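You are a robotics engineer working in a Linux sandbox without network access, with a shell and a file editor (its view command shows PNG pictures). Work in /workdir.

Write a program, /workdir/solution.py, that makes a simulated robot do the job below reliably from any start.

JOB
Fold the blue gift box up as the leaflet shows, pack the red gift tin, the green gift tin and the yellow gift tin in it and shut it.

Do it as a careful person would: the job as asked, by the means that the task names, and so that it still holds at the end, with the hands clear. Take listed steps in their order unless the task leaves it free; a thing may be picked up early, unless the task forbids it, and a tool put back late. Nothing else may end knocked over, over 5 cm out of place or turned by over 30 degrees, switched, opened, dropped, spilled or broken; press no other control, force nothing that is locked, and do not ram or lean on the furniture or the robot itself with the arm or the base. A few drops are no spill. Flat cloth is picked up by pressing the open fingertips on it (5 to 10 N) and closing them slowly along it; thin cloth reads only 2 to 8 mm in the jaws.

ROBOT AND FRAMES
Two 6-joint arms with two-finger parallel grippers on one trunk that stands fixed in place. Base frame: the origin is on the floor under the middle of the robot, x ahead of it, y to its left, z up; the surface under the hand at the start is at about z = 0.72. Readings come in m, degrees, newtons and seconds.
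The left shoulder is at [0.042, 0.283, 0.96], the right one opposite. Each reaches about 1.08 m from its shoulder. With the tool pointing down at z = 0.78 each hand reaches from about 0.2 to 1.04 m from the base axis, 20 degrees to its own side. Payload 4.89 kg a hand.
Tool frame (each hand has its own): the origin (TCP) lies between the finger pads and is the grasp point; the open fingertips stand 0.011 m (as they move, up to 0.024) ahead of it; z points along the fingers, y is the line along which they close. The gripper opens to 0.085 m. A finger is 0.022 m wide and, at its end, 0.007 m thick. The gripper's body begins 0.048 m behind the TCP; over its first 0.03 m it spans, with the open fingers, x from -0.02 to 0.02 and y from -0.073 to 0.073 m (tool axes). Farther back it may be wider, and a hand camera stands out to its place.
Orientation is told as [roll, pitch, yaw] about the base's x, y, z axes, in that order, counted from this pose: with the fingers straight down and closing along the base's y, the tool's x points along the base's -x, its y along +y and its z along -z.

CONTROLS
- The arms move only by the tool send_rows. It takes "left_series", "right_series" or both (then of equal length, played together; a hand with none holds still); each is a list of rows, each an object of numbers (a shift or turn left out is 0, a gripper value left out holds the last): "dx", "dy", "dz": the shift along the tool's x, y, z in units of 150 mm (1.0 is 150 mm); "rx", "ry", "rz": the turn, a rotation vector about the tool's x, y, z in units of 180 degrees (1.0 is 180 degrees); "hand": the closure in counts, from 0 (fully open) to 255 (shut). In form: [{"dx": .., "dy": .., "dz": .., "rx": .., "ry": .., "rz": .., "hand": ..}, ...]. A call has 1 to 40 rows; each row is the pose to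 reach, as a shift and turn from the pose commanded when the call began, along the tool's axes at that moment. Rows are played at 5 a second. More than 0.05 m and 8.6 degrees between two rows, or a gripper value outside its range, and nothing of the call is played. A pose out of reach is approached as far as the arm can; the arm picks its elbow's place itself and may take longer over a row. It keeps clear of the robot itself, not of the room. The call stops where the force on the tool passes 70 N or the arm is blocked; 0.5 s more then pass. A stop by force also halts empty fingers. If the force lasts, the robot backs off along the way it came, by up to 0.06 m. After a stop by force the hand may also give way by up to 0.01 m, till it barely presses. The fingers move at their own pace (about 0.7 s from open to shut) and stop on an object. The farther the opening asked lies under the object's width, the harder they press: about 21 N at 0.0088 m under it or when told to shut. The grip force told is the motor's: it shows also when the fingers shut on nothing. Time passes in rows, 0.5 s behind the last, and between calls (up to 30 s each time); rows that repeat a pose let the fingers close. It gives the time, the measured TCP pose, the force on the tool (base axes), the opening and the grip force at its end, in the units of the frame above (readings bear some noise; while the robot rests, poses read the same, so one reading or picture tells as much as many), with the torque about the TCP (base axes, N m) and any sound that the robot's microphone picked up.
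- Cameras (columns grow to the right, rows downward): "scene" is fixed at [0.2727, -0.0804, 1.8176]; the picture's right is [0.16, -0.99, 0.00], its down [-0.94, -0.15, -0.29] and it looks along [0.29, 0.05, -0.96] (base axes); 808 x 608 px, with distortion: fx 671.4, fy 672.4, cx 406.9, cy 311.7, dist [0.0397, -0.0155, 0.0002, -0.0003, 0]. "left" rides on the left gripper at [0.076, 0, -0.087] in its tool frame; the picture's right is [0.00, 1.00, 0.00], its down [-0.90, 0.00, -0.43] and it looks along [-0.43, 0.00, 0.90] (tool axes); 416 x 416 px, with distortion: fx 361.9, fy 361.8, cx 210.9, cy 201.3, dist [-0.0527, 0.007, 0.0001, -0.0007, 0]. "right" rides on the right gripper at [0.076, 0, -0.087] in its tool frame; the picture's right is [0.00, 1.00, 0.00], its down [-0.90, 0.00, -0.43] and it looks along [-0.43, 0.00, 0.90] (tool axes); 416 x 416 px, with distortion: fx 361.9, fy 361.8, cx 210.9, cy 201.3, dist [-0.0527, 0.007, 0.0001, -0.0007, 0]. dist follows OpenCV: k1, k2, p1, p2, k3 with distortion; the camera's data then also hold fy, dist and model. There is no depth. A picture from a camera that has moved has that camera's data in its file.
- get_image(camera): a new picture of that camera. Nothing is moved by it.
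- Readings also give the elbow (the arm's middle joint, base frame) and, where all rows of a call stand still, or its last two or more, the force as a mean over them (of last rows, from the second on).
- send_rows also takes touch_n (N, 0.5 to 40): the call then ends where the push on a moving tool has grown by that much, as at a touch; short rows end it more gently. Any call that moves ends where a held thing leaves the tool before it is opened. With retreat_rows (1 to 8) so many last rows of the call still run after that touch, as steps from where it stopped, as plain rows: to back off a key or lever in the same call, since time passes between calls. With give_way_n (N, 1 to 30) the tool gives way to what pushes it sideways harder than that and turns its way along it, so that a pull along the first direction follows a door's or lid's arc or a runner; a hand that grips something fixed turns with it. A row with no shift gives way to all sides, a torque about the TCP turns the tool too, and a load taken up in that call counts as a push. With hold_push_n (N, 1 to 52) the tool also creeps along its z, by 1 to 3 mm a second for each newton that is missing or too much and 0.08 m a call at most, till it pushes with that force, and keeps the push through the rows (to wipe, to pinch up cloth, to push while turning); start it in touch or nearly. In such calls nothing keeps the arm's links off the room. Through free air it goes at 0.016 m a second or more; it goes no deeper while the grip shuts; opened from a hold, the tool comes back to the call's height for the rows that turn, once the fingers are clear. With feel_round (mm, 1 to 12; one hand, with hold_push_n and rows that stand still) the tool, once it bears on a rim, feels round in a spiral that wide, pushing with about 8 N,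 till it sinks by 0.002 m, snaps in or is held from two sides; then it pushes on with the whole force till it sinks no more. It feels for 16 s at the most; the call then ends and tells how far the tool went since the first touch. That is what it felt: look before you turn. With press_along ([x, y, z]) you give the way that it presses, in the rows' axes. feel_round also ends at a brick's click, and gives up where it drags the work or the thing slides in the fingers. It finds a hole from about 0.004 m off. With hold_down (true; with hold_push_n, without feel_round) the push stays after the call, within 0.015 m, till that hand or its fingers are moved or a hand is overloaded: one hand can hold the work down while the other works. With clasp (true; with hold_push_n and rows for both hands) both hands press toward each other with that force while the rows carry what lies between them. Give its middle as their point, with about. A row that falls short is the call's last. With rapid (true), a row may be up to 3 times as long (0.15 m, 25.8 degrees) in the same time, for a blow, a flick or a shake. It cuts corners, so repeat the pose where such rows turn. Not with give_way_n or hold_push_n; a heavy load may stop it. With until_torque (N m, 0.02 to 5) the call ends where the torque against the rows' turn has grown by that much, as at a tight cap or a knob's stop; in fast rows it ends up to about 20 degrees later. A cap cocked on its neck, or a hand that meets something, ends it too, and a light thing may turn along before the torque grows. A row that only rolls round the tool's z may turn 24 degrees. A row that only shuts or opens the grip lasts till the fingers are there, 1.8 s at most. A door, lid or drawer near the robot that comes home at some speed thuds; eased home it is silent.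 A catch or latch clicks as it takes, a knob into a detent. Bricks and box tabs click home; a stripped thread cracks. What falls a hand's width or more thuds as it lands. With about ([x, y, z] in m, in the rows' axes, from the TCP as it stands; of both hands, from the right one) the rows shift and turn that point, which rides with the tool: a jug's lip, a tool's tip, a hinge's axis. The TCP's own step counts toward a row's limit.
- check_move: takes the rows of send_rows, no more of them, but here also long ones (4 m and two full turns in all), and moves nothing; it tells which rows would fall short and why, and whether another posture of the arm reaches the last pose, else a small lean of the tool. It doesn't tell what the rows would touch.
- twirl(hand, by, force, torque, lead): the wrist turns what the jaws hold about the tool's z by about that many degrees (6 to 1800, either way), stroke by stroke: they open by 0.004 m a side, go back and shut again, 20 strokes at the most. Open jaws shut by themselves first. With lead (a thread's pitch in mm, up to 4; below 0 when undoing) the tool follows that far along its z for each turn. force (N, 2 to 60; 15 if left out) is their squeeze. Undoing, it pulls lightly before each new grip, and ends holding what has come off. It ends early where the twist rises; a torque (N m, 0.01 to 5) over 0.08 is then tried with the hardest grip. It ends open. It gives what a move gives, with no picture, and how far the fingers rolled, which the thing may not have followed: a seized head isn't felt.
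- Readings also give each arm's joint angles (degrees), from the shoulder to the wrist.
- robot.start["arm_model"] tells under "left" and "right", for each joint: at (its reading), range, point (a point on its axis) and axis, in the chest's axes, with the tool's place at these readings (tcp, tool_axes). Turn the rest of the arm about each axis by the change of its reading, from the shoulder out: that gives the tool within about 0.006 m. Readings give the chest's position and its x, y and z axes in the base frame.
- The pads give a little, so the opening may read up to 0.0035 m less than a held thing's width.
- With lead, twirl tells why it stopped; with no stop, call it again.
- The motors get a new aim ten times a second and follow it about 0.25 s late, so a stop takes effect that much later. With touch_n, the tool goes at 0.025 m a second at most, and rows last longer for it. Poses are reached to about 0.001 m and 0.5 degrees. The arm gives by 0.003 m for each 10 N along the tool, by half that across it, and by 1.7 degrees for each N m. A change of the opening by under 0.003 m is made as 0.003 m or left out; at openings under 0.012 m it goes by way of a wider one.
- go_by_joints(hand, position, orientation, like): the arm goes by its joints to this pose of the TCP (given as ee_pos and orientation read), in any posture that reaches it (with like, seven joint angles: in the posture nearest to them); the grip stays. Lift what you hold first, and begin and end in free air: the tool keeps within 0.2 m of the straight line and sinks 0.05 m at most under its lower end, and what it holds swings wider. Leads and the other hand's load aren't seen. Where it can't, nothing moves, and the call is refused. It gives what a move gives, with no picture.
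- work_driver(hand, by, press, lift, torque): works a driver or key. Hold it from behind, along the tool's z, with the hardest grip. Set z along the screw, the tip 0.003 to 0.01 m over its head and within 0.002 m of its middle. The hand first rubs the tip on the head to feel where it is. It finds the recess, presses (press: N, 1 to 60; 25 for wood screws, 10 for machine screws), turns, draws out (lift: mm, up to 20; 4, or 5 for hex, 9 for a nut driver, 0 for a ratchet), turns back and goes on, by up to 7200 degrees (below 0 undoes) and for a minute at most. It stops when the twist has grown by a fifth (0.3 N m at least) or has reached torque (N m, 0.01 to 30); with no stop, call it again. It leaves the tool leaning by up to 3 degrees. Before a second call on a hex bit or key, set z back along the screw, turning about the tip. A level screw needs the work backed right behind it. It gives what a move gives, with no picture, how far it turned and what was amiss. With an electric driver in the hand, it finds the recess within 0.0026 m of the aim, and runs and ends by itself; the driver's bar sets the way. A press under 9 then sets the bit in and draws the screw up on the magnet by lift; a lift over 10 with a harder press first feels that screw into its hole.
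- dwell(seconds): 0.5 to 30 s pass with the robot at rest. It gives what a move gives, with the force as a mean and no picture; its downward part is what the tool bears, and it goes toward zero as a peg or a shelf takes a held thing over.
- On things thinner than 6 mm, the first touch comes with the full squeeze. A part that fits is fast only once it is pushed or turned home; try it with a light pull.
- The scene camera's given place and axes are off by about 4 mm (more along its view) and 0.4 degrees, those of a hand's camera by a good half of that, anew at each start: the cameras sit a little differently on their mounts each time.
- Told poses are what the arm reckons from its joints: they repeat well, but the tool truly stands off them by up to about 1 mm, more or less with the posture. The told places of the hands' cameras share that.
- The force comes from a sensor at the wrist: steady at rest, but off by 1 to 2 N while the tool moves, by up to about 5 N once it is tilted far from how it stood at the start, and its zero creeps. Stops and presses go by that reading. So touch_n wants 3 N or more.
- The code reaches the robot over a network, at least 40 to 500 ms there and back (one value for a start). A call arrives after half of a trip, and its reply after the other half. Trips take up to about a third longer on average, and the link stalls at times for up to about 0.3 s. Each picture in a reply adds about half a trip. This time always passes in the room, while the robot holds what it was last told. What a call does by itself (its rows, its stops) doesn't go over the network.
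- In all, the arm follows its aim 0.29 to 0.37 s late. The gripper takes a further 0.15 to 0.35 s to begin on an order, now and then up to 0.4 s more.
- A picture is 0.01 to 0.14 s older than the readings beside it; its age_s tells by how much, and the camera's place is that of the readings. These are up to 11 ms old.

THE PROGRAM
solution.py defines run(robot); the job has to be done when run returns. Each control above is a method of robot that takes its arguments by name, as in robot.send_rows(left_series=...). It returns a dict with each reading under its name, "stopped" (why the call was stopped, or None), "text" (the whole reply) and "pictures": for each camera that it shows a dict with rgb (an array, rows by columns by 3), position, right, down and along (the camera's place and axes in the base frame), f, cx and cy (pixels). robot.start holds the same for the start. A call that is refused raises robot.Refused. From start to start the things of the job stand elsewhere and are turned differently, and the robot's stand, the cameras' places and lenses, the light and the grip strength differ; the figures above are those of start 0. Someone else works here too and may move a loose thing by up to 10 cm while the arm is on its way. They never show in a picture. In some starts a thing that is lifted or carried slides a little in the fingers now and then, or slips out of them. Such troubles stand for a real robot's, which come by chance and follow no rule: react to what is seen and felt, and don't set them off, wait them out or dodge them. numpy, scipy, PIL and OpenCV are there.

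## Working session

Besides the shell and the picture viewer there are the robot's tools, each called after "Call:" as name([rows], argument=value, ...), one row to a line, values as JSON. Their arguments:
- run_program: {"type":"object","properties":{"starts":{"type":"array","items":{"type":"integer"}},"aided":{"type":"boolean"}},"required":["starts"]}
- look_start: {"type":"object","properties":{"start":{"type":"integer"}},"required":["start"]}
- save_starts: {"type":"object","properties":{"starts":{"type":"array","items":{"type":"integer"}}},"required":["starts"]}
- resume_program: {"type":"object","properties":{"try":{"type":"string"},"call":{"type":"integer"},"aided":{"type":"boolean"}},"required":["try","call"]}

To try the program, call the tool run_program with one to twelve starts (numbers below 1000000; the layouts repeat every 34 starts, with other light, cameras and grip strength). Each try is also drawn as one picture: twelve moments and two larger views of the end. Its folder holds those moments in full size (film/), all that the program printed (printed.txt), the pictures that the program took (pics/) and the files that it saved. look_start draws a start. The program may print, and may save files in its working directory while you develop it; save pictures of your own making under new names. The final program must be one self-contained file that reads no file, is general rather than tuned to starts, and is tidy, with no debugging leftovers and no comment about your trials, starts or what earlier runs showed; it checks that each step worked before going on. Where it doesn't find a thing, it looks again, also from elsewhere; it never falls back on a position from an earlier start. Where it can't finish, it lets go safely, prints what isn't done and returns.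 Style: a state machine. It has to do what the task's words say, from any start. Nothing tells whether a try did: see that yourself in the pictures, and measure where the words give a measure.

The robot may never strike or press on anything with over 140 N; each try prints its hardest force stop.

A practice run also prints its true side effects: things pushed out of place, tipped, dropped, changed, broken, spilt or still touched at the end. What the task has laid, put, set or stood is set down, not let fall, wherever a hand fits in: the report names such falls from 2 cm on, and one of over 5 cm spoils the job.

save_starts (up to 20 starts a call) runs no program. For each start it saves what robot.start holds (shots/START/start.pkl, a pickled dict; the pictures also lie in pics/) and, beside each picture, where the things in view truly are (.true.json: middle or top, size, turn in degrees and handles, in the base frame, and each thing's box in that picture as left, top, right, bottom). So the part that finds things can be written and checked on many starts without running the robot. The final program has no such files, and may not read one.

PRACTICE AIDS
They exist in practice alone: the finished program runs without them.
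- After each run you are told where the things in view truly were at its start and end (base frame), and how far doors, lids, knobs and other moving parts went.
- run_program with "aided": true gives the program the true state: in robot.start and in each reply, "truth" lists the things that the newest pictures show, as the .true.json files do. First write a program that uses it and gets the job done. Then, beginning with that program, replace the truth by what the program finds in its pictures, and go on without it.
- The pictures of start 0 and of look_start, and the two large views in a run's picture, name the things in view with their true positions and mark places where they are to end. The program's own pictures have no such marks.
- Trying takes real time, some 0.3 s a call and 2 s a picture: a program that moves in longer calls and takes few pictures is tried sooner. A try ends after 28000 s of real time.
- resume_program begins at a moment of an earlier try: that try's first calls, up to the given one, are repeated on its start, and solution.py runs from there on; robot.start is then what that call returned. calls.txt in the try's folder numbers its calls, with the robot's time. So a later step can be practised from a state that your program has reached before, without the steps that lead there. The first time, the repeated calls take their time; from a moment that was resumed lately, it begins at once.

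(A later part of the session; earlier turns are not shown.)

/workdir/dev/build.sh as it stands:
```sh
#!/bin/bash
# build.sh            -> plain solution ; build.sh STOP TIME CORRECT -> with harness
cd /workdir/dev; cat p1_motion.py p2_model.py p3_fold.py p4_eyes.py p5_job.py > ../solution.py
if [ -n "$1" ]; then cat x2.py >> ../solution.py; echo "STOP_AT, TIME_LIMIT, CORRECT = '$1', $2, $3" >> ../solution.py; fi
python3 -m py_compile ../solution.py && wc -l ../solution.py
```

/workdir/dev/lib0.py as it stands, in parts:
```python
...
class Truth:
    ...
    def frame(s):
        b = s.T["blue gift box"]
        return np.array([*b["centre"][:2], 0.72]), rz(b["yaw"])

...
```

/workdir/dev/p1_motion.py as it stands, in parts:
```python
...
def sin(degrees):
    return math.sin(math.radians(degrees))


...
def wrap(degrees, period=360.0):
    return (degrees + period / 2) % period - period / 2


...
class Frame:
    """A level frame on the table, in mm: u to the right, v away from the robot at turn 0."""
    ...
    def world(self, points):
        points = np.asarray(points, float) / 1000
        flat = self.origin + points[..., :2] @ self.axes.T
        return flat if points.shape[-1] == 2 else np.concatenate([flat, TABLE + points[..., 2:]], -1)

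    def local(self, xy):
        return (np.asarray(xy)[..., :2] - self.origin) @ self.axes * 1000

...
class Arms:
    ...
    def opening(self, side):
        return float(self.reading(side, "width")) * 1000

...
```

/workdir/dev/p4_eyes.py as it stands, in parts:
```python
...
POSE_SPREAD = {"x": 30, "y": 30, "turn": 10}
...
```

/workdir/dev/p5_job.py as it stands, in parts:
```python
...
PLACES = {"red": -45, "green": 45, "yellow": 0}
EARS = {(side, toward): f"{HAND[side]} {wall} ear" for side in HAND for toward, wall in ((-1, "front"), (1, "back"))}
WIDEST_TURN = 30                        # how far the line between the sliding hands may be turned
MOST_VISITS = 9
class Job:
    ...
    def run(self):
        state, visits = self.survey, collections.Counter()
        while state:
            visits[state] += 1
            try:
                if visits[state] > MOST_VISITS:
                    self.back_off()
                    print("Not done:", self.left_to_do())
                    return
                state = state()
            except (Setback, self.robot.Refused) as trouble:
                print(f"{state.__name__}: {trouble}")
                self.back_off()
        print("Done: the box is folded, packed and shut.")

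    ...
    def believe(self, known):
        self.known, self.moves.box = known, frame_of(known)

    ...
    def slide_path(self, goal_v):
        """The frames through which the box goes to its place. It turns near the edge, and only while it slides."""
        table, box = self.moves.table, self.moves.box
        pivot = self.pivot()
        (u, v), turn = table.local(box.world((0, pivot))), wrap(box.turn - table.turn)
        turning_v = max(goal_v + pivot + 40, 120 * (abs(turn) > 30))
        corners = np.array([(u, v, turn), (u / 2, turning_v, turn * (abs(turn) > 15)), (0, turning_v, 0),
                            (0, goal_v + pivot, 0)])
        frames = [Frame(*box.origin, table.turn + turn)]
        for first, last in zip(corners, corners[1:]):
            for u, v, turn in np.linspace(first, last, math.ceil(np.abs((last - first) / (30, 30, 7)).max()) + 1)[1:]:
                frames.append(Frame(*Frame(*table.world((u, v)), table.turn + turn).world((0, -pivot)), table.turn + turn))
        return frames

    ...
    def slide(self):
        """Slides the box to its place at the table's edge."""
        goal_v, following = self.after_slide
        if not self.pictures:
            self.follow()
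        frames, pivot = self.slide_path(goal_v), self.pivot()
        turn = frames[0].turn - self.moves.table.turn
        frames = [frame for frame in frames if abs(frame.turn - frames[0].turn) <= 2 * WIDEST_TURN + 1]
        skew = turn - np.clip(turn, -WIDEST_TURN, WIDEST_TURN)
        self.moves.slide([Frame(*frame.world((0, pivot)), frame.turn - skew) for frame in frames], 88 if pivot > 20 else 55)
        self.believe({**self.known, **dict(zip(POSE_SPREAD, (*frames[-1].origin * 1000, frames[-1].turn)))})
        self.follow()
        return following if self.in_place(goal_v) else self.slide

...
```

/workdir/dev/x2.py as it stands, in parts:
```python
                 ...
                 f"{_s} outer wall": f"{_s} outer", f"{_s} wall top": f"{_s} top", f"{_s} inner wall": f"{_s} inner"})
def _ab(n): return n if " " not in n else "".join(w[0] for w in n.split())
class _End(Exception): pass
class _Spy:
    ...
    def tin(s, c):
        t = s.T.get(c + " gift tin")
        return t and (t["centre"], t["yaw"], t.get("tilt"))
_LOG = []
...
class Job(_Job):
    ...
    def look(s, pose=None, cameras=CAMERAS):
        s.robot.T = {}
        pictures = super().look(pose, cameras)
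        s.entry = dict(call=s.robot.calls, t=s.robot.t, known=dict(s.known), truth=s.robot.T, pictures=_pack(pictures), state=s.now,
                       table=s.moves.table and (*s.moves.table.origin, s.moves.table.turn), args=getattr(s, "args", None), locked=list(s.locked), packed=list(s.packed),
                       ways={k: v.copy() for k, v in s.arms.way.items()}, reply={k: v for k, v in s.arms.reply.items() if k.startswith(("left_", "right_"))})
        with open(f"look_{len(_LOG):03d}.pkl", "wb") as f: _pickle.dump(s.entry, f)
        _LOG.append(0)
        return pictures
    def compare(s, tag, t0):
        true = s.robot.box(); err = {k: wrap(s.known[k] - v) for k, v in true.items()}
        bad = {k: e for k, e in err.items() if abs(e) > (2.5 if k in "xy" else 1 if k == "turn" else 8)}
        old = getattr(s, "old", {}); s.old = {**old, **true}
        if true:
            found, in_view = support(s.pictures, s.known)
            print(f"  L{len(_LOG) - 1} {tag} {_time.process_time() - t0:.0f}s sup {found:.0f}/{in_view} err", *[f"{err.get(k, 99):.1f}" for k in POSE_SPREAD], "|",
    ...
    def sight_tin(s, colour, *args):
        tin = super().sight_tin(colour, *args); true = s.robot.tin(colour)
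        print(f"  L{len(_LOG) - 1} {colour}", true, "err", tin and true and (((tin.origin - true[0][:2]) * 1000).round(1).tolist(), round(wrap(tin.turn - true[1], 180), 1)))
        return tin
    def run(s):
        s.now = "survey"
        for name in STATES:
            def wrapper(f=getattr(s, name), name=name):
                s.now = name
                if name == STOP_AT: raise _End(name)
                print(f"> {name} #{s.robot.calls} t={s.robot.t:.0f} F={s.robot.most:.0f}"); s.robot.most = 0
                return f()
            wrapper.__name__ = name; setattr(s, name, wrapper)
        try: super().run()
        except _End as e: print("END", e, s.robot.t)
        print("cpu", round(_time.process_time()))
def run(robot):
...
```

Call:
run_program(starts=[39,51,58,34,36,66], aided=true)

```text
start 39: the program ran to its end; ended at 208 s after 86 calls; force stops 0; side effects: none; picture: runs/027_start39/film.png
truly, at the start (base frame, m): blue gift box middle [0.886, 0.015, 0.721], turned 66.0 degrees; red gift tin middle [0.632, -0.147, 0.731], turned -48.0 degrees; blue gift box inside top [0.882, 0.016, 0.722], turned 66.0 degrees; green gift tin middle [0.654, -0.305, 0.731], turned 97.0 degrees; yellow gift tin middle [0.95, 0.335, 0.731], turned -33.0 degrees; blue gift box tuck flap middle [0.638, 0.124, 0.721], turned to 0.0 degrees (shut 90.0, open 0.0); blue gift box left inner wall middle [0.806, -0.167, 0.721], turned to 0.0 degrees (shut 90.0, open 0.0); blue gift box right lid wing middle [0.766, 0.206, 0.721], turned to 0.0 degrees (shut 90.0, open 0.0); blue gift box left back ear middle [0.745, -0.079, 0.721], turned to 0.0 degrees (shut 90.0, open 0.0); blue gift box left wall top middle [0.817, -0.141, 0.721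], turned to 0.0 degrees (shut 90.0, open 0.0); blue gift box lid middle [0.718, 0.089, 0.721], turned to 0.0 degrees (shut 90.0, open 0.0); blue gift box left lid wing middle [0.664, -0.026, 0.721], turned to 0.0 degrees (shut 90.0, open 0.0); blue gift box left outer wall middle [0.828, -0.115, 0.721], turned to 0.0 degrees (shut 90.0, open 0.0); blue gift box left front ear middle [0.911, -0.152, 0.721], turned to -0.0 degrees (shut 90.0, open 0.0); blue gift box right back ear middle [0.86, 0.182, 0.721], turned to 0.0 degrees (shut 90.0, open 0.0); blue gift box back wall middle [0.801, 0.052, 0.721], turned to -0.0 degrees (shut 90.0, open 0.0)
truly, at the end (base frame, m): blue gift box middle [0.576, -0.002, 0.721], turned -89.0 degrees; red gift tin middle [0.795, -0.31, 0.731], turned -48.0 degrees; blue gift box inside top [0.58, -0.002, 0.722], turned -89.0 degrees; green gift tin middle [0.654, -0.329, 0.731], turned 97.0 degrees; yellow gift tin middle [0.95, 0.335, 0.731], turned -33.0 degrees; blue gift box left inner wall middle [0.572, 0.196, 0.721], turned to -0.0 degrees (shut 90.0, open 0.0); blue gift box left front ear middle [0.483, 0.139, 0.721], turned to 0.0 degrees (shut 90.0, open 0.0); blue gift box right front ear middle [0.488, -0.146, 0.721], turned to 0.1 degrees (shut 90.0, open 0.0); blue gift box left wall top middle [0.573, 0.168, 0.721], turned to -0.0 degrees (shut 90.0, open 0.0); blue gift box right inner wall middle [0.579, -0.2, 0.721], turned to -0.0 degrees (shut 90.0, open 0.0); blue gift box right wall top middle [0.579, -0.173, 0.721], turned to -0.0 degrees (shut 90.0, open 0.0); blue gift box left outer wall middle [0.573, 0.14, 0.721], turned to 0.2 degrees (shut 90.0, open 0.0); blue gift box right outer wall middle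 [0.578, -0.144, 0.721], turned to 0.1 degrees (shut 90.0, open 0.0); blue gift box left back ear middle [0.664, 0.142, 0.721], turned to 0.3 degrees (shut 90.0, open 0.0); blue gift box right back ear middle [0.669, -0.143, 0.721], turned to 0.1 degrees (shut 90.0, open 0.0); blue gift box front wall middle [0.484, -0.004, 0.721], turned to 0.1 degrees (shut 90.0, open 0.0)
truly, parts that move: blue gift box tuck flap turns from 90 (shut) to 0 (open) degrees: 0 at the start, 0 to 0 on the way, 0 at the end; blue gift box left inner wall turns from 90 (shut) to 0 (open) degrees: 0 at the start, 0 to 0 on the way, -0 at the end; blue gift box right lid wing turns from 90 (shut) to 0 (open) degrees: 0 at the start, 0 to 0.2 on the way, 0.2 at the end; blue gift box left back ear turns from 90 (shut) to 0 (open) degrees: 0 at the start, 0 to 0.3 on the way, 0.3 at the end; blue gift box left wall top turns from 90 (shut) to 0 (open) degrees: 0 at the start, 0 to 0 on the way, -0 at the end; blue gift box lid turns from 90 (shut) to 0 (open) degrees: 0 at the start, 0 to 0 on the way, -0 at the end; blue gift box left lid wing turns from 90 (shut) to 0 (open) degrees: 0 at the start, 0 to 0.2 on the way, 0.2 at the end; blue gift box left outer wall turns from 90 (shut) to 0 (open) degrees: 0 at the start, 0 to 0.2 on the way, 0.2 at the end
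> survey #0 t=0 F=0
  L1 survey 3s sup 582/704 err -1.3 -0.8 0.1 | x=886 y=15 turn=156
  table [0.5484 0.    ] 0.0
> clear_tins #5 t=3 F=1
  L1 red ([0.632, -0.147, 0.731], -48.0, 0) err ([-0.7, -0.6], np.float64(-0.8))
  L1 green ([0.654, -0.305, 0.731], 97.0, 0) err ([-1.4, -0.9], np.float64(0.2))
  L1 yellow ([0.95, 0.335, 0.731], -33.0, 0) err ([-0.9, -1.8], np.float64(-0.2))
  L2 red ([0.632, -0.147, 0.731], -48.0, 0) err ([0.0, 0.7], np.float64(-0.5))
> clear_tins #20 t=34 F=2
  L4 red ([0.795, -0.31, 0.731], -48.0, 0) err ([-1.6, -1.6], np.float64(-1.3))
  L4 green ([0.654, -0.305, 0.731], 97.0, 0) err ([-1.5, -0.8], np.float64(0.1))
  L4 yellow ([0.95, 0.335, 0.731], -33.0, 0) err ([-0.8, -1.6], np.float64(0.1))
  L5 green ([0.654, -0.305, 0.731], 97.0, 0) err ([-0.3, -0.6], np.float64(-0.1))
> clear_tins #35 t=61 F=2
  L7 red ([0.795, -0.31, 0.731], -48.0, 0) err ([-1.6, -1.6], np.float64(-1.3))
  L7 green ([0.654, -0.329, 0.731], 97.0, 0) err ([-1.2, -0.7], np.float64(-0.5))
  L7 yellow ([0.95, 0.335, 0.731], -33.0, 0) err ([-0.7, -1.7], np.float64(-0.3))
> slide #35 t=61 F=0
  L8 follow 1s sup 507/670 err -1.4 -0.8 -0.0 | x=727 y=-36 turn=127
> slide #41 t=81 F=16
  L9 follow 1s sup 533/727 err -1.2 0.1 -0.3 | x=710 y=-51 turn=104
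> slide #47 t=99 F=2
  L10 follow 1s sup 575/759 err -2.2 0.1 -0.2 | x=699 turn=88
> slide #53 t=117 F=2
  L11 follow 1s sup 613/790 err -2.6 0.2 0.3 | x=687 turn=67 | MISS x-3
> slide #59 t=135 F=2
  L12 follow 1s sup 630/800 err -1.0 0.6 -0.6 | x=659 y=-35 turn=37
> slide #65 t=154 F=1
  L13 follow 1s sup 477/779 err -1.0 0.8 -0.4 | x=583 y=-13 turn=9
> slide #71 t=172 F=2
  L14 follow 1s sup 467/731 err -0.9 0.2 -0.2 | x=576 y=-2 turn=1
> calibrate #76 t=187 F=2
  L17 follow 1s sup 469/722 err -0.2 0.2 -0.5 |
END raise_back 205.5
cpu 12

start 51: the program ran to its end; ended at 71 s after 41 calls; force stops 0; side effects: none; picture: runs/027_start51/film.png
truly, at the start (base frame, m): blue gift box middle [0.621, 0.07, 0.721], turned -84.0 degrees; red gift tin middle [0.573, -0.383, 0.731], turned -55.0 degrees; blue gift box inside top [0.625, 0.071, 0.722], turned -84.0 degrees; green gift tin middle [0.687, -0.215, 0.731], turned 40.0 degrees; yellow gift tin middle [0.502, 0.418, 0.731], turned -43.0 degrees; blue gift box left front ear middle [0.515, 0.202, 0.721], turned to -0.0 degrees (shut 90.0, open 0.0); blue gift box left outer wall middle [0.605, 0.211, 0.721], turned to 0.0 degrees (shut 90.0, open 0.0); blue gift box left wall top middle [0.602, 0.239, 0.721], turned to 0.0 degrees (shut 90.0, open 0.0); blue gift box front wall middle [0.53, 0.06, 0.721], turned to 0.0 degrees (shut 90.0, open 0.0); blue gift box left inner wall middle [0.599, 0.267, 0.721], turned to 0.0 degrees (shut 90.0, open 0.0); blue gift box left back ear middle [0.695, 0.222, 0.721], turned to 0.0 degrees (shut 90.0, open 0.0); blue gift box right inner wall middle [0.643, -0.127, 0.721], turned to 0.0 degrees (shut 90.0, open 0.0); blue gift box right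 front ear middle [0.547, -0.082, 0.721], turned to -0.0 degrees (shut 90.0, open 0.0); blue gift box right wall top middle [0.64, -0.099, 0.721], turned to 0.0 degrees (shut 90.0, open 0.0); blue gift box back wall middle [0.712, 0.08, 0.721], turned to -0.0 degrees (shut 90.0, open 0.0); blue gift box right outer wall middle [0.637, -0.071, 0.721], turned to 0.0 degrees (shut 90.0, open 0.0)
truly, at the end (base frame, m): blue gift box middle [0.427, 0.001, 0.721], turned -90.0 degrees; red gift tin middle [0.573, -0.383, 0.731], turned -55.0 degrees; blue gift box inside top [0.431, 0.001, 0.722], turned -90.0 degrees; green gift tin middle [0.694, -0.311, 0.731], turned 40.0 degrees; yellow gift tin middle [0.502, 0.418, 0.731], turned -43.0 degrees; blue gift box right inner wall middle [0.426, -0.197, 0.721], turned to -0.0 degrees (shut 90.0, open 0.0); blue gift box right front ear middle [0.335, -0.141, 0.721], turned to 0.1 degrees (shut 90.0, open 0.0); blue gift box left front ear middle [0.337, 0.144, 0.721], turned to 0.1 degrees (shut 90.0, open 0.0); blue gift box left inner wall middle [0.427, 0.199, 0.721], turned to -0.0 degrees (shut 90.0, open 0.0); blue gift box right wall top middle [0.426, -0.169, 0.721], turned to -0.0 degrees (shut 90.0, open 0.0); blue gift box left wall top middle [0.427, 0.172, 0.721], turned to -0.0 degrees (shut 90.0, open 0.0); blue gift box right outer wall middle [0.426, -0.141, 0.721], turned to 0.2 degrees (shut 90.0, open 0.0); blue gift box left outer wall middle [0.427, 0.143, 0.721], turned to 0.1 degrees (shut 90.0, open 0.0); blue gift box right back ear middle [0.517, -0.142, 0.721], turned to 0.6 degrees (shut 90.0, open 0.0); blue gift box left back ear middle [0.518, 0.144, 0.721], turned to 0.1 degrees (shut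 90.0, open 0.0); blue gift box front wall middle [0.335, 0.002, 0.721], turned to 0.1 degrees (shut 90.0, open 0.0)
truly, parts that move: blue gift box left front ear turns from 90 (shut) to 0 (open) degrees: -0 at the start, -0 to 0.1 on the way, 0.1 at the end; blue gift box left outer wall turns from 90 (shut) to 0 (open) degrees: 0 at the start, 0 to 0.1 on the way, 0.1 at the end; blue gift box left wall top turns from 90 (shut) to 0 (open) degrees: 0 at the start, 0 to 0 on the way, -0 at the end; blue gift box front wall turns from 90 (shut) to 0 (open) degrees: 0 at the start, 0 to 0.1 on the way, 0.1 at the end; blue gift box left inner wall turns from 90 (shut) to 0 (open) degrees: 0 at the start, 0 to 0 on the way, -0 at the end; blue gift box left back ear turns from 90 (shut) to 0 (open) degrees: 0 at the start, 0 to 0.1 on the way, 0.1 at the end; blue gift box right inner wall turns from 90 (shut) to 0 (open) degrees: 0 at the start, 0 to 0 on the way, -0 at the end; blue gift box right front ear turns from 90 (shut) to 0 (open) degrees: -0 at the start, -0 to 0.1 on the way, 0.1 at the end
> survey #0 t=0 F=0
  L1 survey 4s sup 572/708 err 1.6 0.1 0.6 | x=621 y=70 turn=6
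  table [0.4014 0.    ] 0.0
> clear_tins #5 t=3 F=2
  L1 red ([0.573, -0.383, 0.731], -55.0, 0) err ([3.4, -2.1], np.float64(-0.6))
  L1 green ([0.687, -0.215, 0.731], 40.0, 0) err ([3.3, -0.8], np.float64(-0.2))
  L1 yellow ([0.502, 0.418, 0.731], -43.0, 0) err ([1.3, 0.1], np.float64(-0.5))
  L2 green ([0.687, -0.215, 0.731], 40.0, 0) err ([2.7, 1.0], np.float64(-0.3))
> clear_tins #20 t=29 F=2
  L4 red ([0.573, -0.383, 0.731], -55.0, 0) err ([3.4, -2.1], np.float64(-0.5))
  L4 green ([0.694, -0.311, 0.731], 40.0, 0) err ([3.5, -1.1], np.float64(-0.6))
  L4 yellow ([0.502, 0.418, 0.731], -43.0, 0) err ([1.1, 0.1], np.float64(-0.4))
> slide #20 t=29 F=0
  L5 follow 1s sup 477/836 err 0.9 -1.1 -0.3 | x=445 y=4 turn=1
> slide #26 t=45 F=14
  L6 follow 1s sup 474/727 err 0.9 -0.7 -0.1 | x=427 y=1
> calibrate #31 t=57 F=2
  L9 follow 1s sup 472/722 err -1.4 0.2 -0.1 |
END raise_back 70.4
cpu 8

start 58: the program ran to its end; ended at 97 s after 56 calls; force stops 0; side effects: none; picture: runs/027_start58/film.png
truly, at the start (base frame, m): blue gift box middle [0.707, -0.136, 0.721], turned -90.0 degrees; red gift tin middle [0.678, -0.33, 0.733], turned -171.0 degrees; blue gift box inside top [0.711, -0.136, 0.722], turned -90.0 degrees; green gift tin middle [0.951, -0.482, 0.731], turned 57.0 degrees; yellow gift tin middle [0.797, 0.245, 0.731], turned 170.0 degrees; blue gift box left inner wall middle [0.709, 0.062, 0.721], turned to -0.0 degrees (shut 90.0, open 0.0); blue gift box left wall top middle [0.708, 0.034, 0.721], turned to -0.0 degrees (shut 90.0, open 0.0); blue gift box left outer wall middle [0.708, 0.006, 0.721], turned to 0.0 degrees (shut 90.0, open 0.0); blue gift box left front ear middle [0.618, 0.008, 0.721], turned to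 0.0 degrees (shut 90.0, open 0.0); blue gift box left back ear middle [0.799, 0.006, 0.721], turned to 0.0 degrees (shut 90.0, open 0.0); blue gift box right inner wall middle [0.705, -0.334, 0.721], turned to 0.0 degrees (shut 90.0, open 0.0); blue gift box front wall middle [0.615, -0.135, 0.721], turned to 0.0 degrees (shut 90.0, open 0.0); blue gift box right wall top middle [0.705, -0.306, 0.721], turned to 0.0 degrees (shut 90.0, open 0.0); blue gift box left lid wing middle [0.894, -0.011, 0.721], turned to 0.0 degrees (shut 90.0, open 0.0); blue gift box right front ear middle [0.615, -0.278, 0.721], turned to 0.0 degrees (shut 90.0, open 0.0); blue gift box right outer wall middle [0.706, -0.278, 0.721], turned to -0.0 degrees (shut 90.0, open 0.0)
truly, at the end (base frame, m): blue gift box middle [0.626, 0.0, 0.721], turned -90.0 degrees; red gift tin middle [0.671, -0.445, 0.731], turned -171.0 degrees; blue gift box inside top [0.63, 0.0, 0.722], turned -90.0 degrees; green gift tin middle [0.951, -0.482, 0.731], turned 57.0 degrees; yellow gift tin middle [0.797, 0.31, 0.731], turned 170.0 degrees; blue gift box left inner wall middle [0.627, 0.199, 0.721], turned to -0.0 degrees (shut 90.0, open 0.0); blue gift box right front ear middle [0.535, -0.142, 0.721], turned to 0.0 degrees (shut 90.0, open 0.0); blue gift box left front ear middle [0.536, 0.143, 0.721], turned to 0.1 degrees (shut 90.0, open 0.0); blue gift box right inner wall middle [0.626, -0.198, 0.721], turned to -0.0 degrees (shut 90.0, open 0.0); blue gift box left wall top middle [0.627, 0.171, 0.721], turned to -0.0 degrees (shut 90.0, open 0.0); blue gift box right wall top middle [0.626, -0.17, 0.721], turned to 0.0 degrees (shut 90.0, open 0.0); blue gift box left outer wall middle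 [0.627, 0.142, 0.721], turned to 0.2 degrees (shut 90.0, open 0.0); blue gift box right outer wall middle [0.626, -0.142, 0.721], turned to 0.1 degrees (shut 90.0, open 0.0); blue gift box left back ear middle [0.717, 0.143, 0.721], turned to 0.2 degrees (shut 90.0, open 0.0); blue gift box right back ear middle [0.717, -0.143, 0.721], turned to 0.1 degrees (shut 90.0, open 0.0); blue gift box front wall middle [0.535, 0.001, 0.721], turned to 0.1 degrees (shut 90.0, open 0.0)
truly, parts that move: blue gift box left inner wall turns from 90 (shut) to 0 (open) degrees: -0 at the start, -0 to -0 on the way, -0 at the end; blue gift box left wall top turns from 90 (shut) to 0 (open) degrees: -0 at the start, -0 to -0 on the way, -0 at the end; blue gift box left outer wall turns from 90 (shut) to 0 (open) degrees: 0 at the start, 0 to 0.3 on the way, 0.2 at the end; blue gift box left front ear turns from 90 (shut) to 0 (open) degrees: 0 at the start, 0 to 0.1 on the way, 0.1 at the end; blue gift box left back ear turns from 90 (shut) to 0 (open) degrees: 0 at the start, 0 to 0.2 on the way, 0.2 at the end; blue gift box right inner wall turns from 90 (shut) to 0 (open) degrees: 0 at the start, 0 to 0 on the way, -0 at the end; blue gift box front wall turns from 90 (shut) to 0 (open) degrees: 0 at the start, 0 to 0.1 on the way, 0.1 at the end; blue gift box right wall top turns from 90 (shut) to 0 (open) degrees: 0 at the start, 0 to 0 on the way, 0 at the end
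> survey #0 t=0 F=0
  L1 survey 3s sup 450/690 err 1.5 -0.6 -0.5 | x=707 y=-136
  table [0.602 0.   ] 0.0
> clear_tins #5 t=3 F=1
  L1 red ([0.678, -0.33, 0.733], -171.0, 0) err ([1.9, -0.2], np.float64(-0.6))
  L1 green ([0.951, -0.482, 0.731], 57.0, 0) err ([3.7, -0.6], np.float64(0.1))
  L1 yellow ([0.797, 0.245, 0.731], 170.0, 0) err ([1.6, -0.5], np.float64(-0.5))
  L2 red ([0.678, -0.33, 0.733], -171.0, 0) err ([0.9, 0.1], np.float64(-0.3))
> clear_tins #20 t=28 F=3
  L4 red ([0.671, -0.445, 0.731], -171.0, 0) err ([1.7, -0.3], np.float64(-0.0))
  L4 green ([0.951, -0.482, 0.731], 57.0, 0) err ([3.8, -0.5], np.float64(0.2))
  L4 yellow ([0.797, 0.245, 0.731], 170.0, 0) err ([1.6, -0.6], np.float64(-0.3))
  L5 yellow ([0.797, 0.245, 0.731], 170.0, 0) err ([-0.8, -1.7], np.float64(0.5))
> clear_tins #35 t=51 F=2
  L7 red ([0.671, -0.445, 0.731], -171.0, 0) err ([1.6, -0.3], np.float64(-0.2))
  L7 green ([0.951, -0.482, 0.731], 57.0, 0) err ([3.7, -0.5], np.float64(0.2))
  L7 yellow ([0.797, 0.31, 0.731], 170.0, 0) err ([2.4, -0.9], np.float64(-0.0))
> slide #35 t=51 F=0
  L8 follow 1s sup 474/761 err 2.1 -1.2 0.1 | x=634 y=-10
> slide #41 t=67 F=1
  L9 follow 1s sup 474/727 err 2.4 -0.6 -0.2 | x=626 y=0
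> calibrate #46 t=80 F=1
  L12 follow 1s sup 472/721 err 1.0 0.1 -0.1 |
END raise_back 95.8
cpu 8

start 34: the program ran to its end; ended at 83 s after 41 calls; force stops 0; side effects: none; picture: runs/027_start34/film.png
truly, at the start (base frame, m): blue gift box middle [0.613, -0.055, 0.721], turned -76.0 degrees; red gift tin middle [0.566, -0.266, 0.733], turned -50.0 degrees; blue gift box inside top [0.616, -0.055, 0.722], turned -76.0 degrees; green gift tin middle [0.736, -0.374, 0.731], turned 156.0 degrees; yellow gift tin middle [0.708, 0.373, 0.731], turned 127.0 degrees; blue gift box left inner wall middle [0.566, 0.137, 0.721], turned to -0.0 degrees (shut 90.0, open 0.0); blue gift box left wall top middle [0.572, 0.11, 0.721], turned to -0.0 degrees (shut 90.0, open 0.0); blue gift box left back ear middle [0.667, 0.105, 0.721], turned to 0.0 degrees (shut 90.0, open 0.0); blue gift box left outer wall middle [0.579, 0.082, 0.721], turned to -0.0 degrees (shut 90.0, open 0.0); blue gift box left front ear middle [0.491, 0.062, 0.721], turned to 0.0 degrees (shut 90.0, open 0.0); blue gift box left lid wing middle [0.763, 0.112, 0.721], turned to 0.0 degrees (shut 90.0, open 0.0); blue gift box right inner wall middle [0.66, -0.248, 0.721], turned to 0.0 degrees (shut 90.0, open 0.0); blue gift box right wall top middle [0.653, -0.221, 0.721], turned to 0.0 degrees (shut 90.0, open 0.0); blue gift box right front ear middle [0.558, -0.216, 0.721], turned to -0.0 degrees (shut 90.0, open 0.0); blue gift box back wall middle [0.702, -0.034, 0.721], turned to -0.0 degrees (shut 90.0, open 0.0); blue gift box right outer wall middle [0.646, -0.193, 0.721], turned to -0.0 degrees (shut 90.0, open 0.0)
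truly, at the end (base frame, m): blue gift box middle [0.476, 0.0, 0.721], turned -90.0 degrees; red gift tin middle [0.538, -0.361, 0.731], turned -49.0 degrees; blue gift box inside top [0.48, 0.0, 0.722], turned -90.0 degrees; green gift tin middle [0.736, -0.374, 0.731], turned 156.0 degrees; yellow gift tin middle [0.708, 0.373, 0.731], turned 127.0 degrees; blue gift box left front ear middle [0.386, 0.142, 0.721], turned to 0.0 degrees (shut 90.0, open 0.0); blue gift box left inner wall middle [0.476, 0.198, 0.721], turned to -0.0 degrees (shut 90.0, open 0.0); blue gift box right inner wall middle [0.476, -0.199, 0.721], turned to -0.0 degrees (shut 90.0, open 0.0); blue gift box right front ear middle [0.385, -0.143, 0.721], turned to 0.1 degrees (shut 90.0, open 0.0); blue gift box left wall top middle [0.476, 0.17, 0.721], turned to -0.0 degrees (shut 90.0, open 0.0); blue gift box right wall top middle [0.476, -0.171, 0.721], turned to -0.0 degrees (shut 90.0, open 0.0); blue gift box left outer wall middle [0.476, 0.142, 0.721], turned to 0.2 degrees (shut 90.0, open 0.0); blue gift box right outer wall middle [0.476, -0.142, 0.721], turned to 0.1 degrees (shut 90.0, open 0.0); blue gift box right back ear middle [0.566, -0.143, 0.721], turned to 0.2 degrees (shut 90.0, open 0.0); blue gift box left back ear middle [0.567, 0.142, 0.721], turned to 0.1 degrees (shut 90.0, open 0.0); blue gift box front wall middle [0.384, 0.0, 0.721], turned to 0.1 degrees (shut 90.0, open 0.0)
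truly, parts that move: blue gift box left inner wall turns from 90 (shut) to 0 (open) degrees: -0 at the start, -0 to -0 on the way, -0 at the end; blue gift box left wall top turns from 90 (shut) to 0 (open) degrees: -0 at the start, -0 to -0 on the way, -0 at the end; blue gift box left back ear turns from 90 (shut) to 0 (open) degrees: 0 at the start, 0 to 0.1 on the way, 0.1 at the end; blue gift box left outer wall turns from 90 (shut) to 0 (open) degrees: -0 at the start, -0 to 0.2 on the way, 0.2 at the end; blue gift box left front ear turns from 90 (shut) to 0 (open) degrees: 0 at the start, 0 to 0 on the way, 0 at the end; blue gift box left lid wing turns from 90 (shut) to 0 (open) degrees: 0 at the start, 0 to 0 on the way, 0 at the end; blue gift box right inner wall turns from 90 (shut) to 0 (open) degrees: 0 at the start, 0 to 0 on the way, -0 at the end; blue gift box right wall top turns from 90 (shut) to 0 (open) degrees: 0 at the start, 0 to 0 on the way, -0 at the end
> survey #0 t=0 F=0
  L1 survey 4s sup 589/674 err -3.2 -0.0 -0.3 | x=613 y=-55 turn=14 | MISS x-3
  table [0.4467 0.    ] 0.0
> clear_tins #5 t=3 F=1
  L1 red ([0.566, -0.266, 0.733], -50.0, 3) err ([-1.6, -1.0], np.float64(0.1))
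  L1 green ([0.736, -0.374, 0.731], 156.0, 0) err ([-2.4, 0.2], np.float64(0.7))
  L1 yellow ([0.708, 0.373, 0.731], 127.0, 0) err ([-2.8, 1.7], np.float64(0.0))
  L2 red ([0.566, -0.266, 0.733], -50.0, 3) err ([-0.4, 0.4], np.float64(0.7))
> clear_tins #20 t=32 F=2
  L4 red ([0.538, -0.361, 0.731], -49.0, 0) err ([-1.8, -0.4], np.float64(-0.6))
  L4 green ([0.736, -0.374, 0.731], 156.0, 0) err ([-1.1, 0.1], np.float64(0.4))
  L4 yellow ([0.708, 0.373, 0.731], 127.0, 0) err ([-2.8, 1.8], np.float64(0.1))
> slide #20 t=32 F=0
  L5 follow 1s sup 471/772 err -2.1 -0.5 0.6 | x=484 y=-6 turn=2
> slide #26 t=50 F=11
  L6 follow 1s sup 469/723 err -2.8 -0.5 -0.0 | x=476 y=0 | MISS x-3
> calibrate #31 t=64 F=1
  L9 follow 1s sup 470/716 err -1.3 -0.5 -0.3 |
END raise_back 81.4
cpu 8

start 36: the program ran to its end; ended at 123 s after 59 calls; force stops 0; side effects: none; picture: runs/027_start36/film.png
truly, at the start (base frame, m): blue gift box middle [0.683, 0.177, 0.721], turned 163.0 degrees; red gift tin middle [0.628, -0.303, 0.731], turned -20.0 degrees; blue gift box inside top [0.682, 0.173, 0.722], turned 163.0 degrees; green gift tin middle [0.781, -0.268, 0.731], turned 160.0 degrees; yellow gift tin middle [0.652, 0.431, 0.731], turned 78.0 degrees; blue gift box tuck flap middle [0.605, -0.082, 0.721], turned to 0.0 degrees (shut 90.0, open 0.0); blue gift box right front ear middle [0.572, 0.305, 0.721], turned to -0.0 degrees (shut 90.0, open 0.0); blue gift box front wall middle [0.709, 0.265, 0.721], turned to 0.0 degrees (shut 90.0, open 0.0); blue gift box lid middle [0.63, 0.002, 0.721], turned to 0.0 degrees (shut 90.0, open 0.0); blue gift box right lid wing middle [0.508, 0.035, 0.721], turned to 0.0 degrees (shut 90.0, open 0.0);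 blue gift box right outer wall middle [0.547, 0.218, 0.721], turned to 0.0 degrees (shut 90.0, open 0.0); blue gift box right wall top middle [0.52, 0.226, 0.721], turned to 0.0 degrees (shut 90.0, open 0.0); blue gift box right inner wall middle [0.493, 0.234, 0.721], turned to 0.0 degrees (shut 90.0, open 0.0); blue gift box left lid wing middle [0.751, -0.038, 0.721], turned to 0.0 degrees (shut 90.0, open 0.0); blue gift box back wall middle [0.656, 0.089, 0.721], turned to -0.0 degrees (shut 90.0, open 0.0); blue gift box left front ear middle [0.846, 0.223, 0.721], turned to -0.0 degrees (shut 90.0, open 0.0)
truly, at the end (base frame, m): blue gift box middle [0.476, 0.001, 0.721], turned -90.0 degrees; red gift tin middle [0.628, -0.303, 0.731], turned -20.0 degrees; blue gift box inside top [0.48, 0.001, 0.722], turned -90.0 degrees; green gift tin middle [0.768, -0.315, 0.731], turned 160.0 degrees; yellow gift tin middle [0.652, 0.431, 0.731], turned 78.0 degrees; blue gift box right inner wall middle [0.475, -0.197, 0.721], turned to 0.0 degrees (shut 90.0, open 0.0); blue gift box left front ear middle [0.386, 0.144, 0.721], turned to 0.1 degrees (shut 90.0, open 0.0); blue gift box right front ear middle [0.385, -0.141, 0.721], turned to 0.0 degrees (shut 90.0, open 0.0); blue gift box left inner wall middle [0.477, 0.199, 0.721], turned to -0.0 degrees (shut 90.0, open 0.0); blue gift box right wall top middle [0.475, -0.169, 0.721], turned to 0.0 degrees (shut 90.0, open 0.0); blue gift box left wall top middle [0.477, 0.171, 0.721], turned to 0.0 degrees (shut 90.0, open 0.0); blue gift box right outer wall middle [0.475, -0.141, 0.721], turned to 0.2 degrees (shut 90.0, open 0.0); blue gift box left outer wall middle [0.477, 0.143, 0.721], turned to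 0.1 degrees (shut 90.0, open 0.0); blue gift box right back ear middle [0.566, -0.142, 0.721], turned to 0.3 degrees (shut 90.0, open 0.0); blue gift box left back ear middle [0.568, 0.143, 0.721], turned to 0.1 degrees (shut 90.0, open 0.0); blue gift box front wall middle [0.384, 0.002, 0.721], turned to 0.1 degrees (shut 90.0, open 0.0)
truly, parts that move: blue gift box tuck flap turns from 90 (shut) to 0 (open) degrees: 0 at the start, 0 to 0.2 on the way, 0.2 at the end; blue gift box right front ear turns from 90 (shut) to 0 (open) degrees: -0 at the start, -0 to 0.1 on the way, 0 at the end; blue gift box front wall turns from 90 (shut) to 0 (open) degrees: 0 at the start, 0 to 0.1 on the way, 0.1 at the end; blue gift box lid turns from 90 (shut) to 0 (open) degrees: 0 at the start, 0 to 0 on the way, 0 at the end; blue gift box right lid wing turns from 90 (shut) to 0 (open) degrees: 0 at the start, 0 to 0.2 on the way, 0.2 at the end; blue gift box right outer wall turns from 90 (shut) to 0 (open) degrees: 0 at the start, 0 to 0.2 on the way, 0.2 at the end; blue gift box right wall top turns from 90 (shut) to 0 (open) degrees: 0 at the start, 0 to 0 on the way, 0 at the end; blue gift box right inner wall turns from 90 (shut) to 0 (open) degrees: 0 at the start, 0 to 0 on the way, 0 at the end
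> survey #0 t=0 F=0
  L1 survey 4s sup 582/688 err -1.7 -0.6 0.5 | x=683 y=177 turn=-107
  table [ 0.449  -0.0009] 0.0
> clear_tins #5 t=2 F=1
  L1 red ([0.628, -0.303, 0.731], -20.0, 0) err ([1.4, -2.1], np.float64(0.2))
  L1 green ([0.781, -0.268, 0.731], 160.0, 0) err ([1.1, -0.6], np.float64(0.4))
  L1 yellow ([0.652, 0.431, 0.731], 78.0, 0) err ([-2.3, 0.1], np.float64(1.1))
  L2 green ([0.781, -0.268, 0.731], 160.0, 0) err ([1.5, -0.2], np.float64(-0.3))
> clear_tins #20 t=28 F=1
  L4 red ([0.628, -0.303, 0.731], -20.0, 0) err ([1.4, -2.1], np.float64(0.2))
  L4 green ([0.768, -0.315, 0.731], 160.0, 0) err ([0.9, -1.7], np.float64(-0.0))
  L4 yellow ([0.652, 0.431, 0.731], 78.0, 0) err ([-2.7, -0.2], np.float64(1.8))
> slide #20 t=28 F=0
  L5 follow 1s sup 582/753 err -1.0 -1.0 0.5 | x=593 y=94 turn=-84
> slide #26 t=46 F=16
  L6 follow 1s sup 624/780 err -0.6 -1.1 0.3 | x=572 y=56 turn=-60
> slide #32 t=62 F=2
  L7 follow 1s sup 528/790 err -0.3 -1.2 -0.0 | x=499 y=25 turn=-23
> slide #38 t=79 F=11
  L8 follow 1s sup 479/744 err -0.0 -1.2 0.6 | x=477 y=6 turn=-6
> slide #44 t=94 F=2
  L9 follow 1s sup 482/726 err 0.1 -1.5 -0.2 | y=1 turn=0
> calibrate #49 t=107 F=2
  L12 follow 1s sup 480/720 err -0.4 -1.5 -0.1 |
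END raise_back 122.2
cpu 11

start 66: the program ran to its end; ended at 149 s after 65 calls; force stops 0; side effects: none; picture: runs/027_start66/film.png
truly, at the start (base frame, m): blue gift box middle [0.77, 0.118, 0.721], turned 149.0 degrees; red gift tin middle [0.708, -0.267, 0.731], turned 153.0 degrees; blue gift box inside top [0.768, 0.114, 0.722], turned 149.0 degrees; green gift tin middle [0.813, -0.389, 0.731], turned 178.0 degrees; yellow gift tin middle [0.872, 0.363, 0.731], turned 32.0 degrees; blue gift box tuck flap middle [0.632, -0.115, 0.721], turned to -0.0 degrees (shut 90.0, open 0.0); blue gift box right inner wall middle [0.6, 0.219, 0.721], turned to 0.0 degrees (shut 90.0, open 0.0); blue gift box right wall top middle [0.624, 0.205, 0.721], turned to 0.0 degrees (shut 90.0, open 0.0); blue gift box right outer wall middle [0.648, 0.19, 0.721], turned to 0.0 degrees (shut 90.0, open 0.0); blue gift box right front ear middle [0.694, 0.268, 0.721], turned to -0.0 degrees (shut 90.0, open 0.0); blue gift box lid middle [0.677, -0.039, 0.721], turned to 0.0 degrees (shut 90.0, open 0.0); blue gift box right lid wing middle [0.566, 0.022, 0.721], turned to 0.0 degrees (shut 90.0, open 0.0); blue gift box right back ear middle [0.601, 0.113, 0.721], turned to 0.0 degrees (shut 90.0, open 0.0); blue gift box left lid wing middle [0.784, -0.107, 0.721], turned to 0.0 degrees (shut 90.0, open 0.0); blue gift box back wall middle [0.723, 0.039, 0.721], turned to -0.0 degrees (shut 90.0, open 0.0); blue gift box front wall middle [0.817, 0.197, 0.721], turned to 0.0 degrees (shut 90.0, open 0.0)
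truly, at the end (base frame, m): blue gift box middle [0.625, 0.001, 0.721], turned -90.0 degrees; red gift tin middle [0.679, -0.326, 0.731], turned 153.0 degrees; blue gift box inside top [0.629, 0.001, 0.722], turned -90.0 degrees; green gift tin middle [0.813, -0.389, 0.731], turned 178.0 degrees; yellow gift tin middle [0.872, 0.363, 0.731], turned 32.0 degrees; blue gift box right inner wall middle [0.624, -0.197, 0.721], turned to -0.0 degrees (shut 90.0, open 0.0); blue gift box right front ear middle [0.534, -0.141, 0.721], turned to -0.0 degrees (shut 90.0, open 0.0); blue gift box left front ear middle [0.535, 0.144, 0.721], turned to 0.1 degrees (shut 90.0, open 0.0); blue gift box left inner wall middle [0.626, 0.2, 0.721], turned to -0.0 degrees (shut 90.0, open 0.0); blue gift box right wall top middle [0.624, -0.169, 0.721], turned to -0.0 degrees (shut 90.0, open 0.0); blue gift box left wall top middle [0.626, 0.172, 0.721], turned to -0.0 degrees (shut 90.0, open 0.0); blue gift box right outer wall middle [0.624, -0.141, 0.721], turned to 0.1 degrees (shut 90.0, open 0.0); blue gift box left outer wall middle [0.626, 0.143, 0.721], turned to 0.1 degrees (shut 90.0, open 0.0); blue gift box right back ear middle [0.715, -0.142, 0.721], turned to 0.2 degrees (shut 90.0, open 0.0); blue gift box left back ear middle [0.716, 0.144, 0.721], turned to 0.2 degrees (shut 90.0, open 0.0); blue gift box front wall middle [0.533, 0.002, 0.721], turned to 0.1 degrees (shut 90.0, open 0.0)
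truly, parts that move: blue gift box tuck flap turns from 90 (shut) to 0 (open) degrees: -0 at the start, -0 to -0 on the way, 0 at the end; blue gift box right inner wall turns from 90 (shut) to 0 (open) degrees: 0 at the start, 0 to 0 on the way, -0 at the end; blue gift box right wall top turns from 90 (shut) to 0 (open) degrees: 0 at the start, 0 to 0 on the way, -0 at the end; blue gift box right outer wall turns from 90 (shut) to 0 (open) degrees: 0 at the start, 0 to 0.1 on the way, 0.1 at the end; blue gift box right front ear turns from 90 (shut) to 0 (open) degrees: -0 at the start, -0 to 0.1 on the way, -0 at the end; blue gift box lid turns from 90 (shut) to 0 (open) degrees: 0 at the start, 0 to 0 on the way, -0 at the end; blue gift box right lid wing turns from 90 (shut) to 0 (open) degrees: 0 at the start, 0 to 0.2 on the way, 0.2 at the end; blue gift box right back ear turns from 90 (shut) to 0 (open) degrees: 0 at the start, 0 to 0.2 on the way, 0.2 at the end
> survey #0 t=0 F=0
  L1 survey 4s sup 488/679 err -1.7 -0.4 0.3 | x=770 y=118 turn=-121
  table [0.597 0.   ] 0.0
> clear_tins #5 t=3 F=1
  L1 red ([0.708, -0.267, 0.731], 153.0, 0) err ([-2.1, -0.1], np.float64(-0.4))
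  L1 green ([0.813, -0.389, 0.731], 178.0, 0) err ([-1.4, -1.3], np.float64(0.4))
  L1 yellow ([0.872, 0.363, 0.731], 32.0, 0) err ([-0.6, 1.5], np.float64(-0.4))
  L2 red ([0.708, -0.267, 0.731], 153.0, 0) err ([-1.8, 1.5], np.float64(-0.6))
> clear_tins #20 t=30 F=2
  L4 red ([0.679, -0.326, 0.731], 153.0, 0) err ([-1.6, -0.0], np.float64(-0.8))
  L4 green ([0.813, -0.389, 0.731], 178.0, 0) err ([-0.9, -1.6], np.float64(0.4))
  L4 yellow ([0.872, 0.363, 0.731], 32.0, 0) err ([0.4, 1.5], np.float64(0.3))
> slide #20 t=30 F=0
  L5 follow 1s sup 485/707 err -1.4 -0.6 -0.5 | x=743 y=76 turn=-98
> slide #26 t=47 F=2
  L6 follow 1s sup 559/750 err -1.1 -0.5 -0.4 | x=732 y=57 turn=-81
> slide #32 t=64 F=1
  L7 follow 1s sup 579/764 err -1.3 -0.5 -0.5 | x=715 y=44 turn=-57
> slide #38 t=82 F=2
  L8 follow 1s sup 505/791 err -1.2 -0.6 -0.2 | x=644 y=22 turn=-21
> slide #44 t=100 F=10
  L9 follow 1s sup 461/739 err -1.3 -0.7 -0.0 | x=626 y=6 turn=-5
> slide #50 t=116 F=1
  L10 follow 1s sup 463/724 err -1.0 -0.5 -0.3 | y=1 turn=0
> calibrate #55 t=130 F=2
  L13 follow 1s sup 462/716 err -0.3 0.2 -0.2 |
END raise_back 146.9
cpu 11
```

```bash
cd /workdir; ls runs/027_start39 runs/027_start39/pics | head -40; stat -c '%y %n' runs/027_*/printed.txt; du -sh runs/027_start39; grep -n "" runs/027_start39/calls.txt | sed -n 36,56p | cut -c1-200
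```

```text
runs/027_start39:
calls.txt
film
film.png
look_000.pkl
look_001.pkl
look_002.pkl
look_003.pkl
look_004.pkl
look_005.pkl
look_006.pkl
look_007.pkl
look_008.pkl
look_009.pkl
look_010.pkl
look_011.pkl
look_012.pkl
look_013.pkl
look_014.pkl
look_015.pkl
look_016.pkl
look_017.pkl
pics
printed.txt
solution.py

runs/027_start39/pics:
000_left.json
000_left.png
000_right.json
000_right.png
000_scene.json
000_scene.png
001_scene.json
001_scene.png
003_scene.json
003_scene.png
004_left.json
004_left.png
005_right.json
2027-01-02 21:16:44.841072207 +0000 runs/027_start34/printed.txt
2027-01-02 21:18:05.677075162 +0000 runs/027_start36/printed.txt
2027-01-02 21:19:07.733077430 +0000 runs/027_start39/printed.txt
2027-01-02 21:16:38.981071993 +0000 runs/027_start51/printed.txt
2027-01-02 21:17:31.085073897 +0000 runs/027_start58/printed.txt
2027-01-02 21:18:19.113075653 +0000 runs/027_start66/printed.txt
30M	runs/027_start39
36:36 73.1 s send_rows
37:37 76.6 s send_rows
38:38 80.9 s send_rows
39:39 81.4 s get_image
40:40 82.1 s get_image
41:41 82.8 s get_image
42:42 92.9 s send_rows
43:43 94.5 s send_rows
44:44 99.0 s send_rows
45:45 99.6 s get_image
46:46 100.3 s get_image
47:47 101.0 s get_image
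48:48 111.1 s send_rows
49:49 112.6 s send_rows
50:50 116.9 s send_rows
51:51 117.4 s get_image
52:52 118.2 s get_image
53:53 118.9 s get_image
54:54 129.0 s send_rows
55:55 130.6 s send_rows
56:56 135.1 s send_rows
```

```bash
cd /workdir/dev; python3 - <<'EOF'
s=open("p5_job.py").read()
a=s.index("        frames = [frame for frame in frames if abs("); b=s.index("        self.believe({**self.known, **dict(zip(POSE_SPREAD, (*frames[-1]")
s=s[:a]+'''        skew = 90 * round(turn / 90)
        frames = [frame for frame in frames if abs(frame.turn - self.moves.table.turn - skew) <= WIDEST_TURN]
        pressed = [Frame(*frame.world((0, pivot)), frame.turn - skew) for frame in frames]
        on_table = [(self.moves.table.local(frame.origin)[1] - 12) / (abs(sin(frame.turn)) + 0.01) for frame in pressed]
        self.moves.slide(pressed, max(50, min(140 if pivot > 20 else 55, *on_table)))
'''+s[b:]
s=s.replace("WIDEST_TURN = 30 ","WIDEST_TURN = 54 ").replace("120 * (abs(turn) > 30)","130 * (abs(turn) > 30)")
s=s.replace('''                state = state()
''','''                following = state()
                if state == self.slide != following:
                    visits[state] = 0
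                state = following
''')
open("p5_job.py","w").write(s)
s=open("x2.py").read()
s=s.replace("def _ab(n)","_print = print\ndef print(*a):\n    with open('log.txt', 'a') as f: _print(*a, file=f)\ndef _ab(n)")
s=s.replace('''        _LOG.append(0)
''','''        _LOG.append(0)
        if s.taken_from:
            side = s.taken_from[0]; way = s.arms.way[side]; hand = Frame(*way[:2], way[3])
            for c in PLACES:
                t = s.robot.tin(c)
                if t and np.linalg.norm(way[:2] - t[0][:2]) < 0.04:
                    print(f"  L{len(_LOG) - 1} held {c}", hand.local(t[0]).round(1), f"dz {(t[0][2] - way[2]) * 1000:.1f} yaw {wrap(t[1] - way[3], 180):.0f} tilt {t[2]} w {s.arms.opening(side):.1f}")
''')
s=s.replace("""round(wrap(tin.turn - true[1], 180), 1)))""","""round(float(wrap(tin.turn - true[1], 180)), 1)))""")
s=s.replace('''        print("cpu", round(_time.process_time()))''','''        print("cpu", round(_time.process_time())); _print(s.now, s.packed)''')
open("x2.py","w").write(s)
EOF
for st in 5 32; do timeout 500 python3 t8.py $st calibrate > /tmp/a$st.txt 2>&1 & done; wait; for st in 2 29; do timeout 500 python3 t8.py $st calibrate > /tmp/a$st.txt 2>&1 & done; wait; for st in 5 32 2 29; do cut -c1-200 /tmp/a$st.txt | grep -v ">>"; done; ./build.sh none 1000 True; rm -rf ../runs/0[01]*/ ../runs/02[0-5]*/; df -h /workdir | tail -1
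```

```text
edge 0.55 box [0.886, 0.015, 0.721] 156.0 {'red': (0.632, -0.147, -48.0), 'green': (0.654, -0.305, 97.0), 'yellow': (0.95, 0.335, -33.0)}
[ 21s] x=886 y=15 yaw=66 lock= | r:pad>red=43.6
[ 38s]  | r:pad>green=43.6
[follow 54s] x=710 y=-21 yaw=39 | r:pad>low=21.6 l:pad>row=21.9
[follow 71s] x=648 y=-28 yaw=-44 | r:pad>fw=18.2 l:pad>lid=22.7
[follow 84s] x=645 y=-27 yaw=-50 | r:pad>fw=13.7 l:pad>lid=13.6
[follow 98s] x=574 y=0 yaw=-89 | l:pad>low=19.3 r:pad>row=20.0
end {'name': 'blue gift box', 'centre': [np.float64(0.574), np.float64(-0.0004), np.float64(0.7208)], 'yaw': -89.3, 'tilt': 0.0} [('red gift tin', array([312., 217.])), ('green gift tin', array([330.,
edge 0.6000000000000001 box [0.77, 0.118, 0.721] 239.0 {'red': (0.708, -0.267, 153.0), 'green': (0.813, -0.389, 178.0), 'yellow': (0.872, 0.363, 32.0)}
[ 19s] x=770 y=118 yaw=149 lock= | r:pad>red=43.6
[follow 36s] x=696 y=43 yaw=-134 | l:pad>fw=18.9 r:pad>lid=22.0
[follow 51s] x=624 y=1 yaw=-91 | l:pad>low=19.3 r:pad>row=19.4
end {'name': 'blue gift box', 'centre': [np.float64(0.624), np.float64(0.0006), np.float64(0.7208)], 'yaw': -90.8, 'tilt': 0.0} [('red gift tin', array([320.,  60.])), ('green gift tin', array([387., 
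edge 0.45 box [0.683, 0.177, 0.721] 253.0 {'red': (0.628, -0.303, -20.0), 'green': (0.781, -0.268, 160.0), 'yellow': (0.652, 0.431, 78.0)}
[ 20s] x=683 y=177 yaw=163 lock= | r:pad>green=43.6
[follow 38s] x=546 y=55 yaw=-133 | l:pad>fw=19.3 r:pad>lid=23.3
[follow 53s] x=474 y=1 yaw=-91 | l:pad>low=20.4 r:pad>row=20.6
end {'name': 'blue gift box', 'centre': [np.float64(0.4738), np.float64(0.0006), np.float64(0.7208)], 'yaw': -90.6, 'tilt': 0.0} [('red gift tin', array([302., 157.])), ('green gift tin', array([307.,
edge 0.5 box [0.702, -0.072, 0.721] 44.0 {'red': (0.583, -0.351, -33.0), 'green': (0.845, -0.399, -68.0), 'yellow': (0.632, 0.307, 13.0)}
[follow 20s] x=524 y=-2 yaw=-89 lock= | l:pad>low=20.6 r:pad>row=21.0
end {'name': 'blue gift box', 'centre': [np.float64(0.5244), np.float64(-0.0017), np.float64(0.7208)], 'yaw': -89.3, 'tilt': 0.0} [('red gift tin', array([350.,  54.])), ('green gift tin', array([401.
1329 ../solution.py
/dev/vda        252G  1.7G   80G   3% /
```

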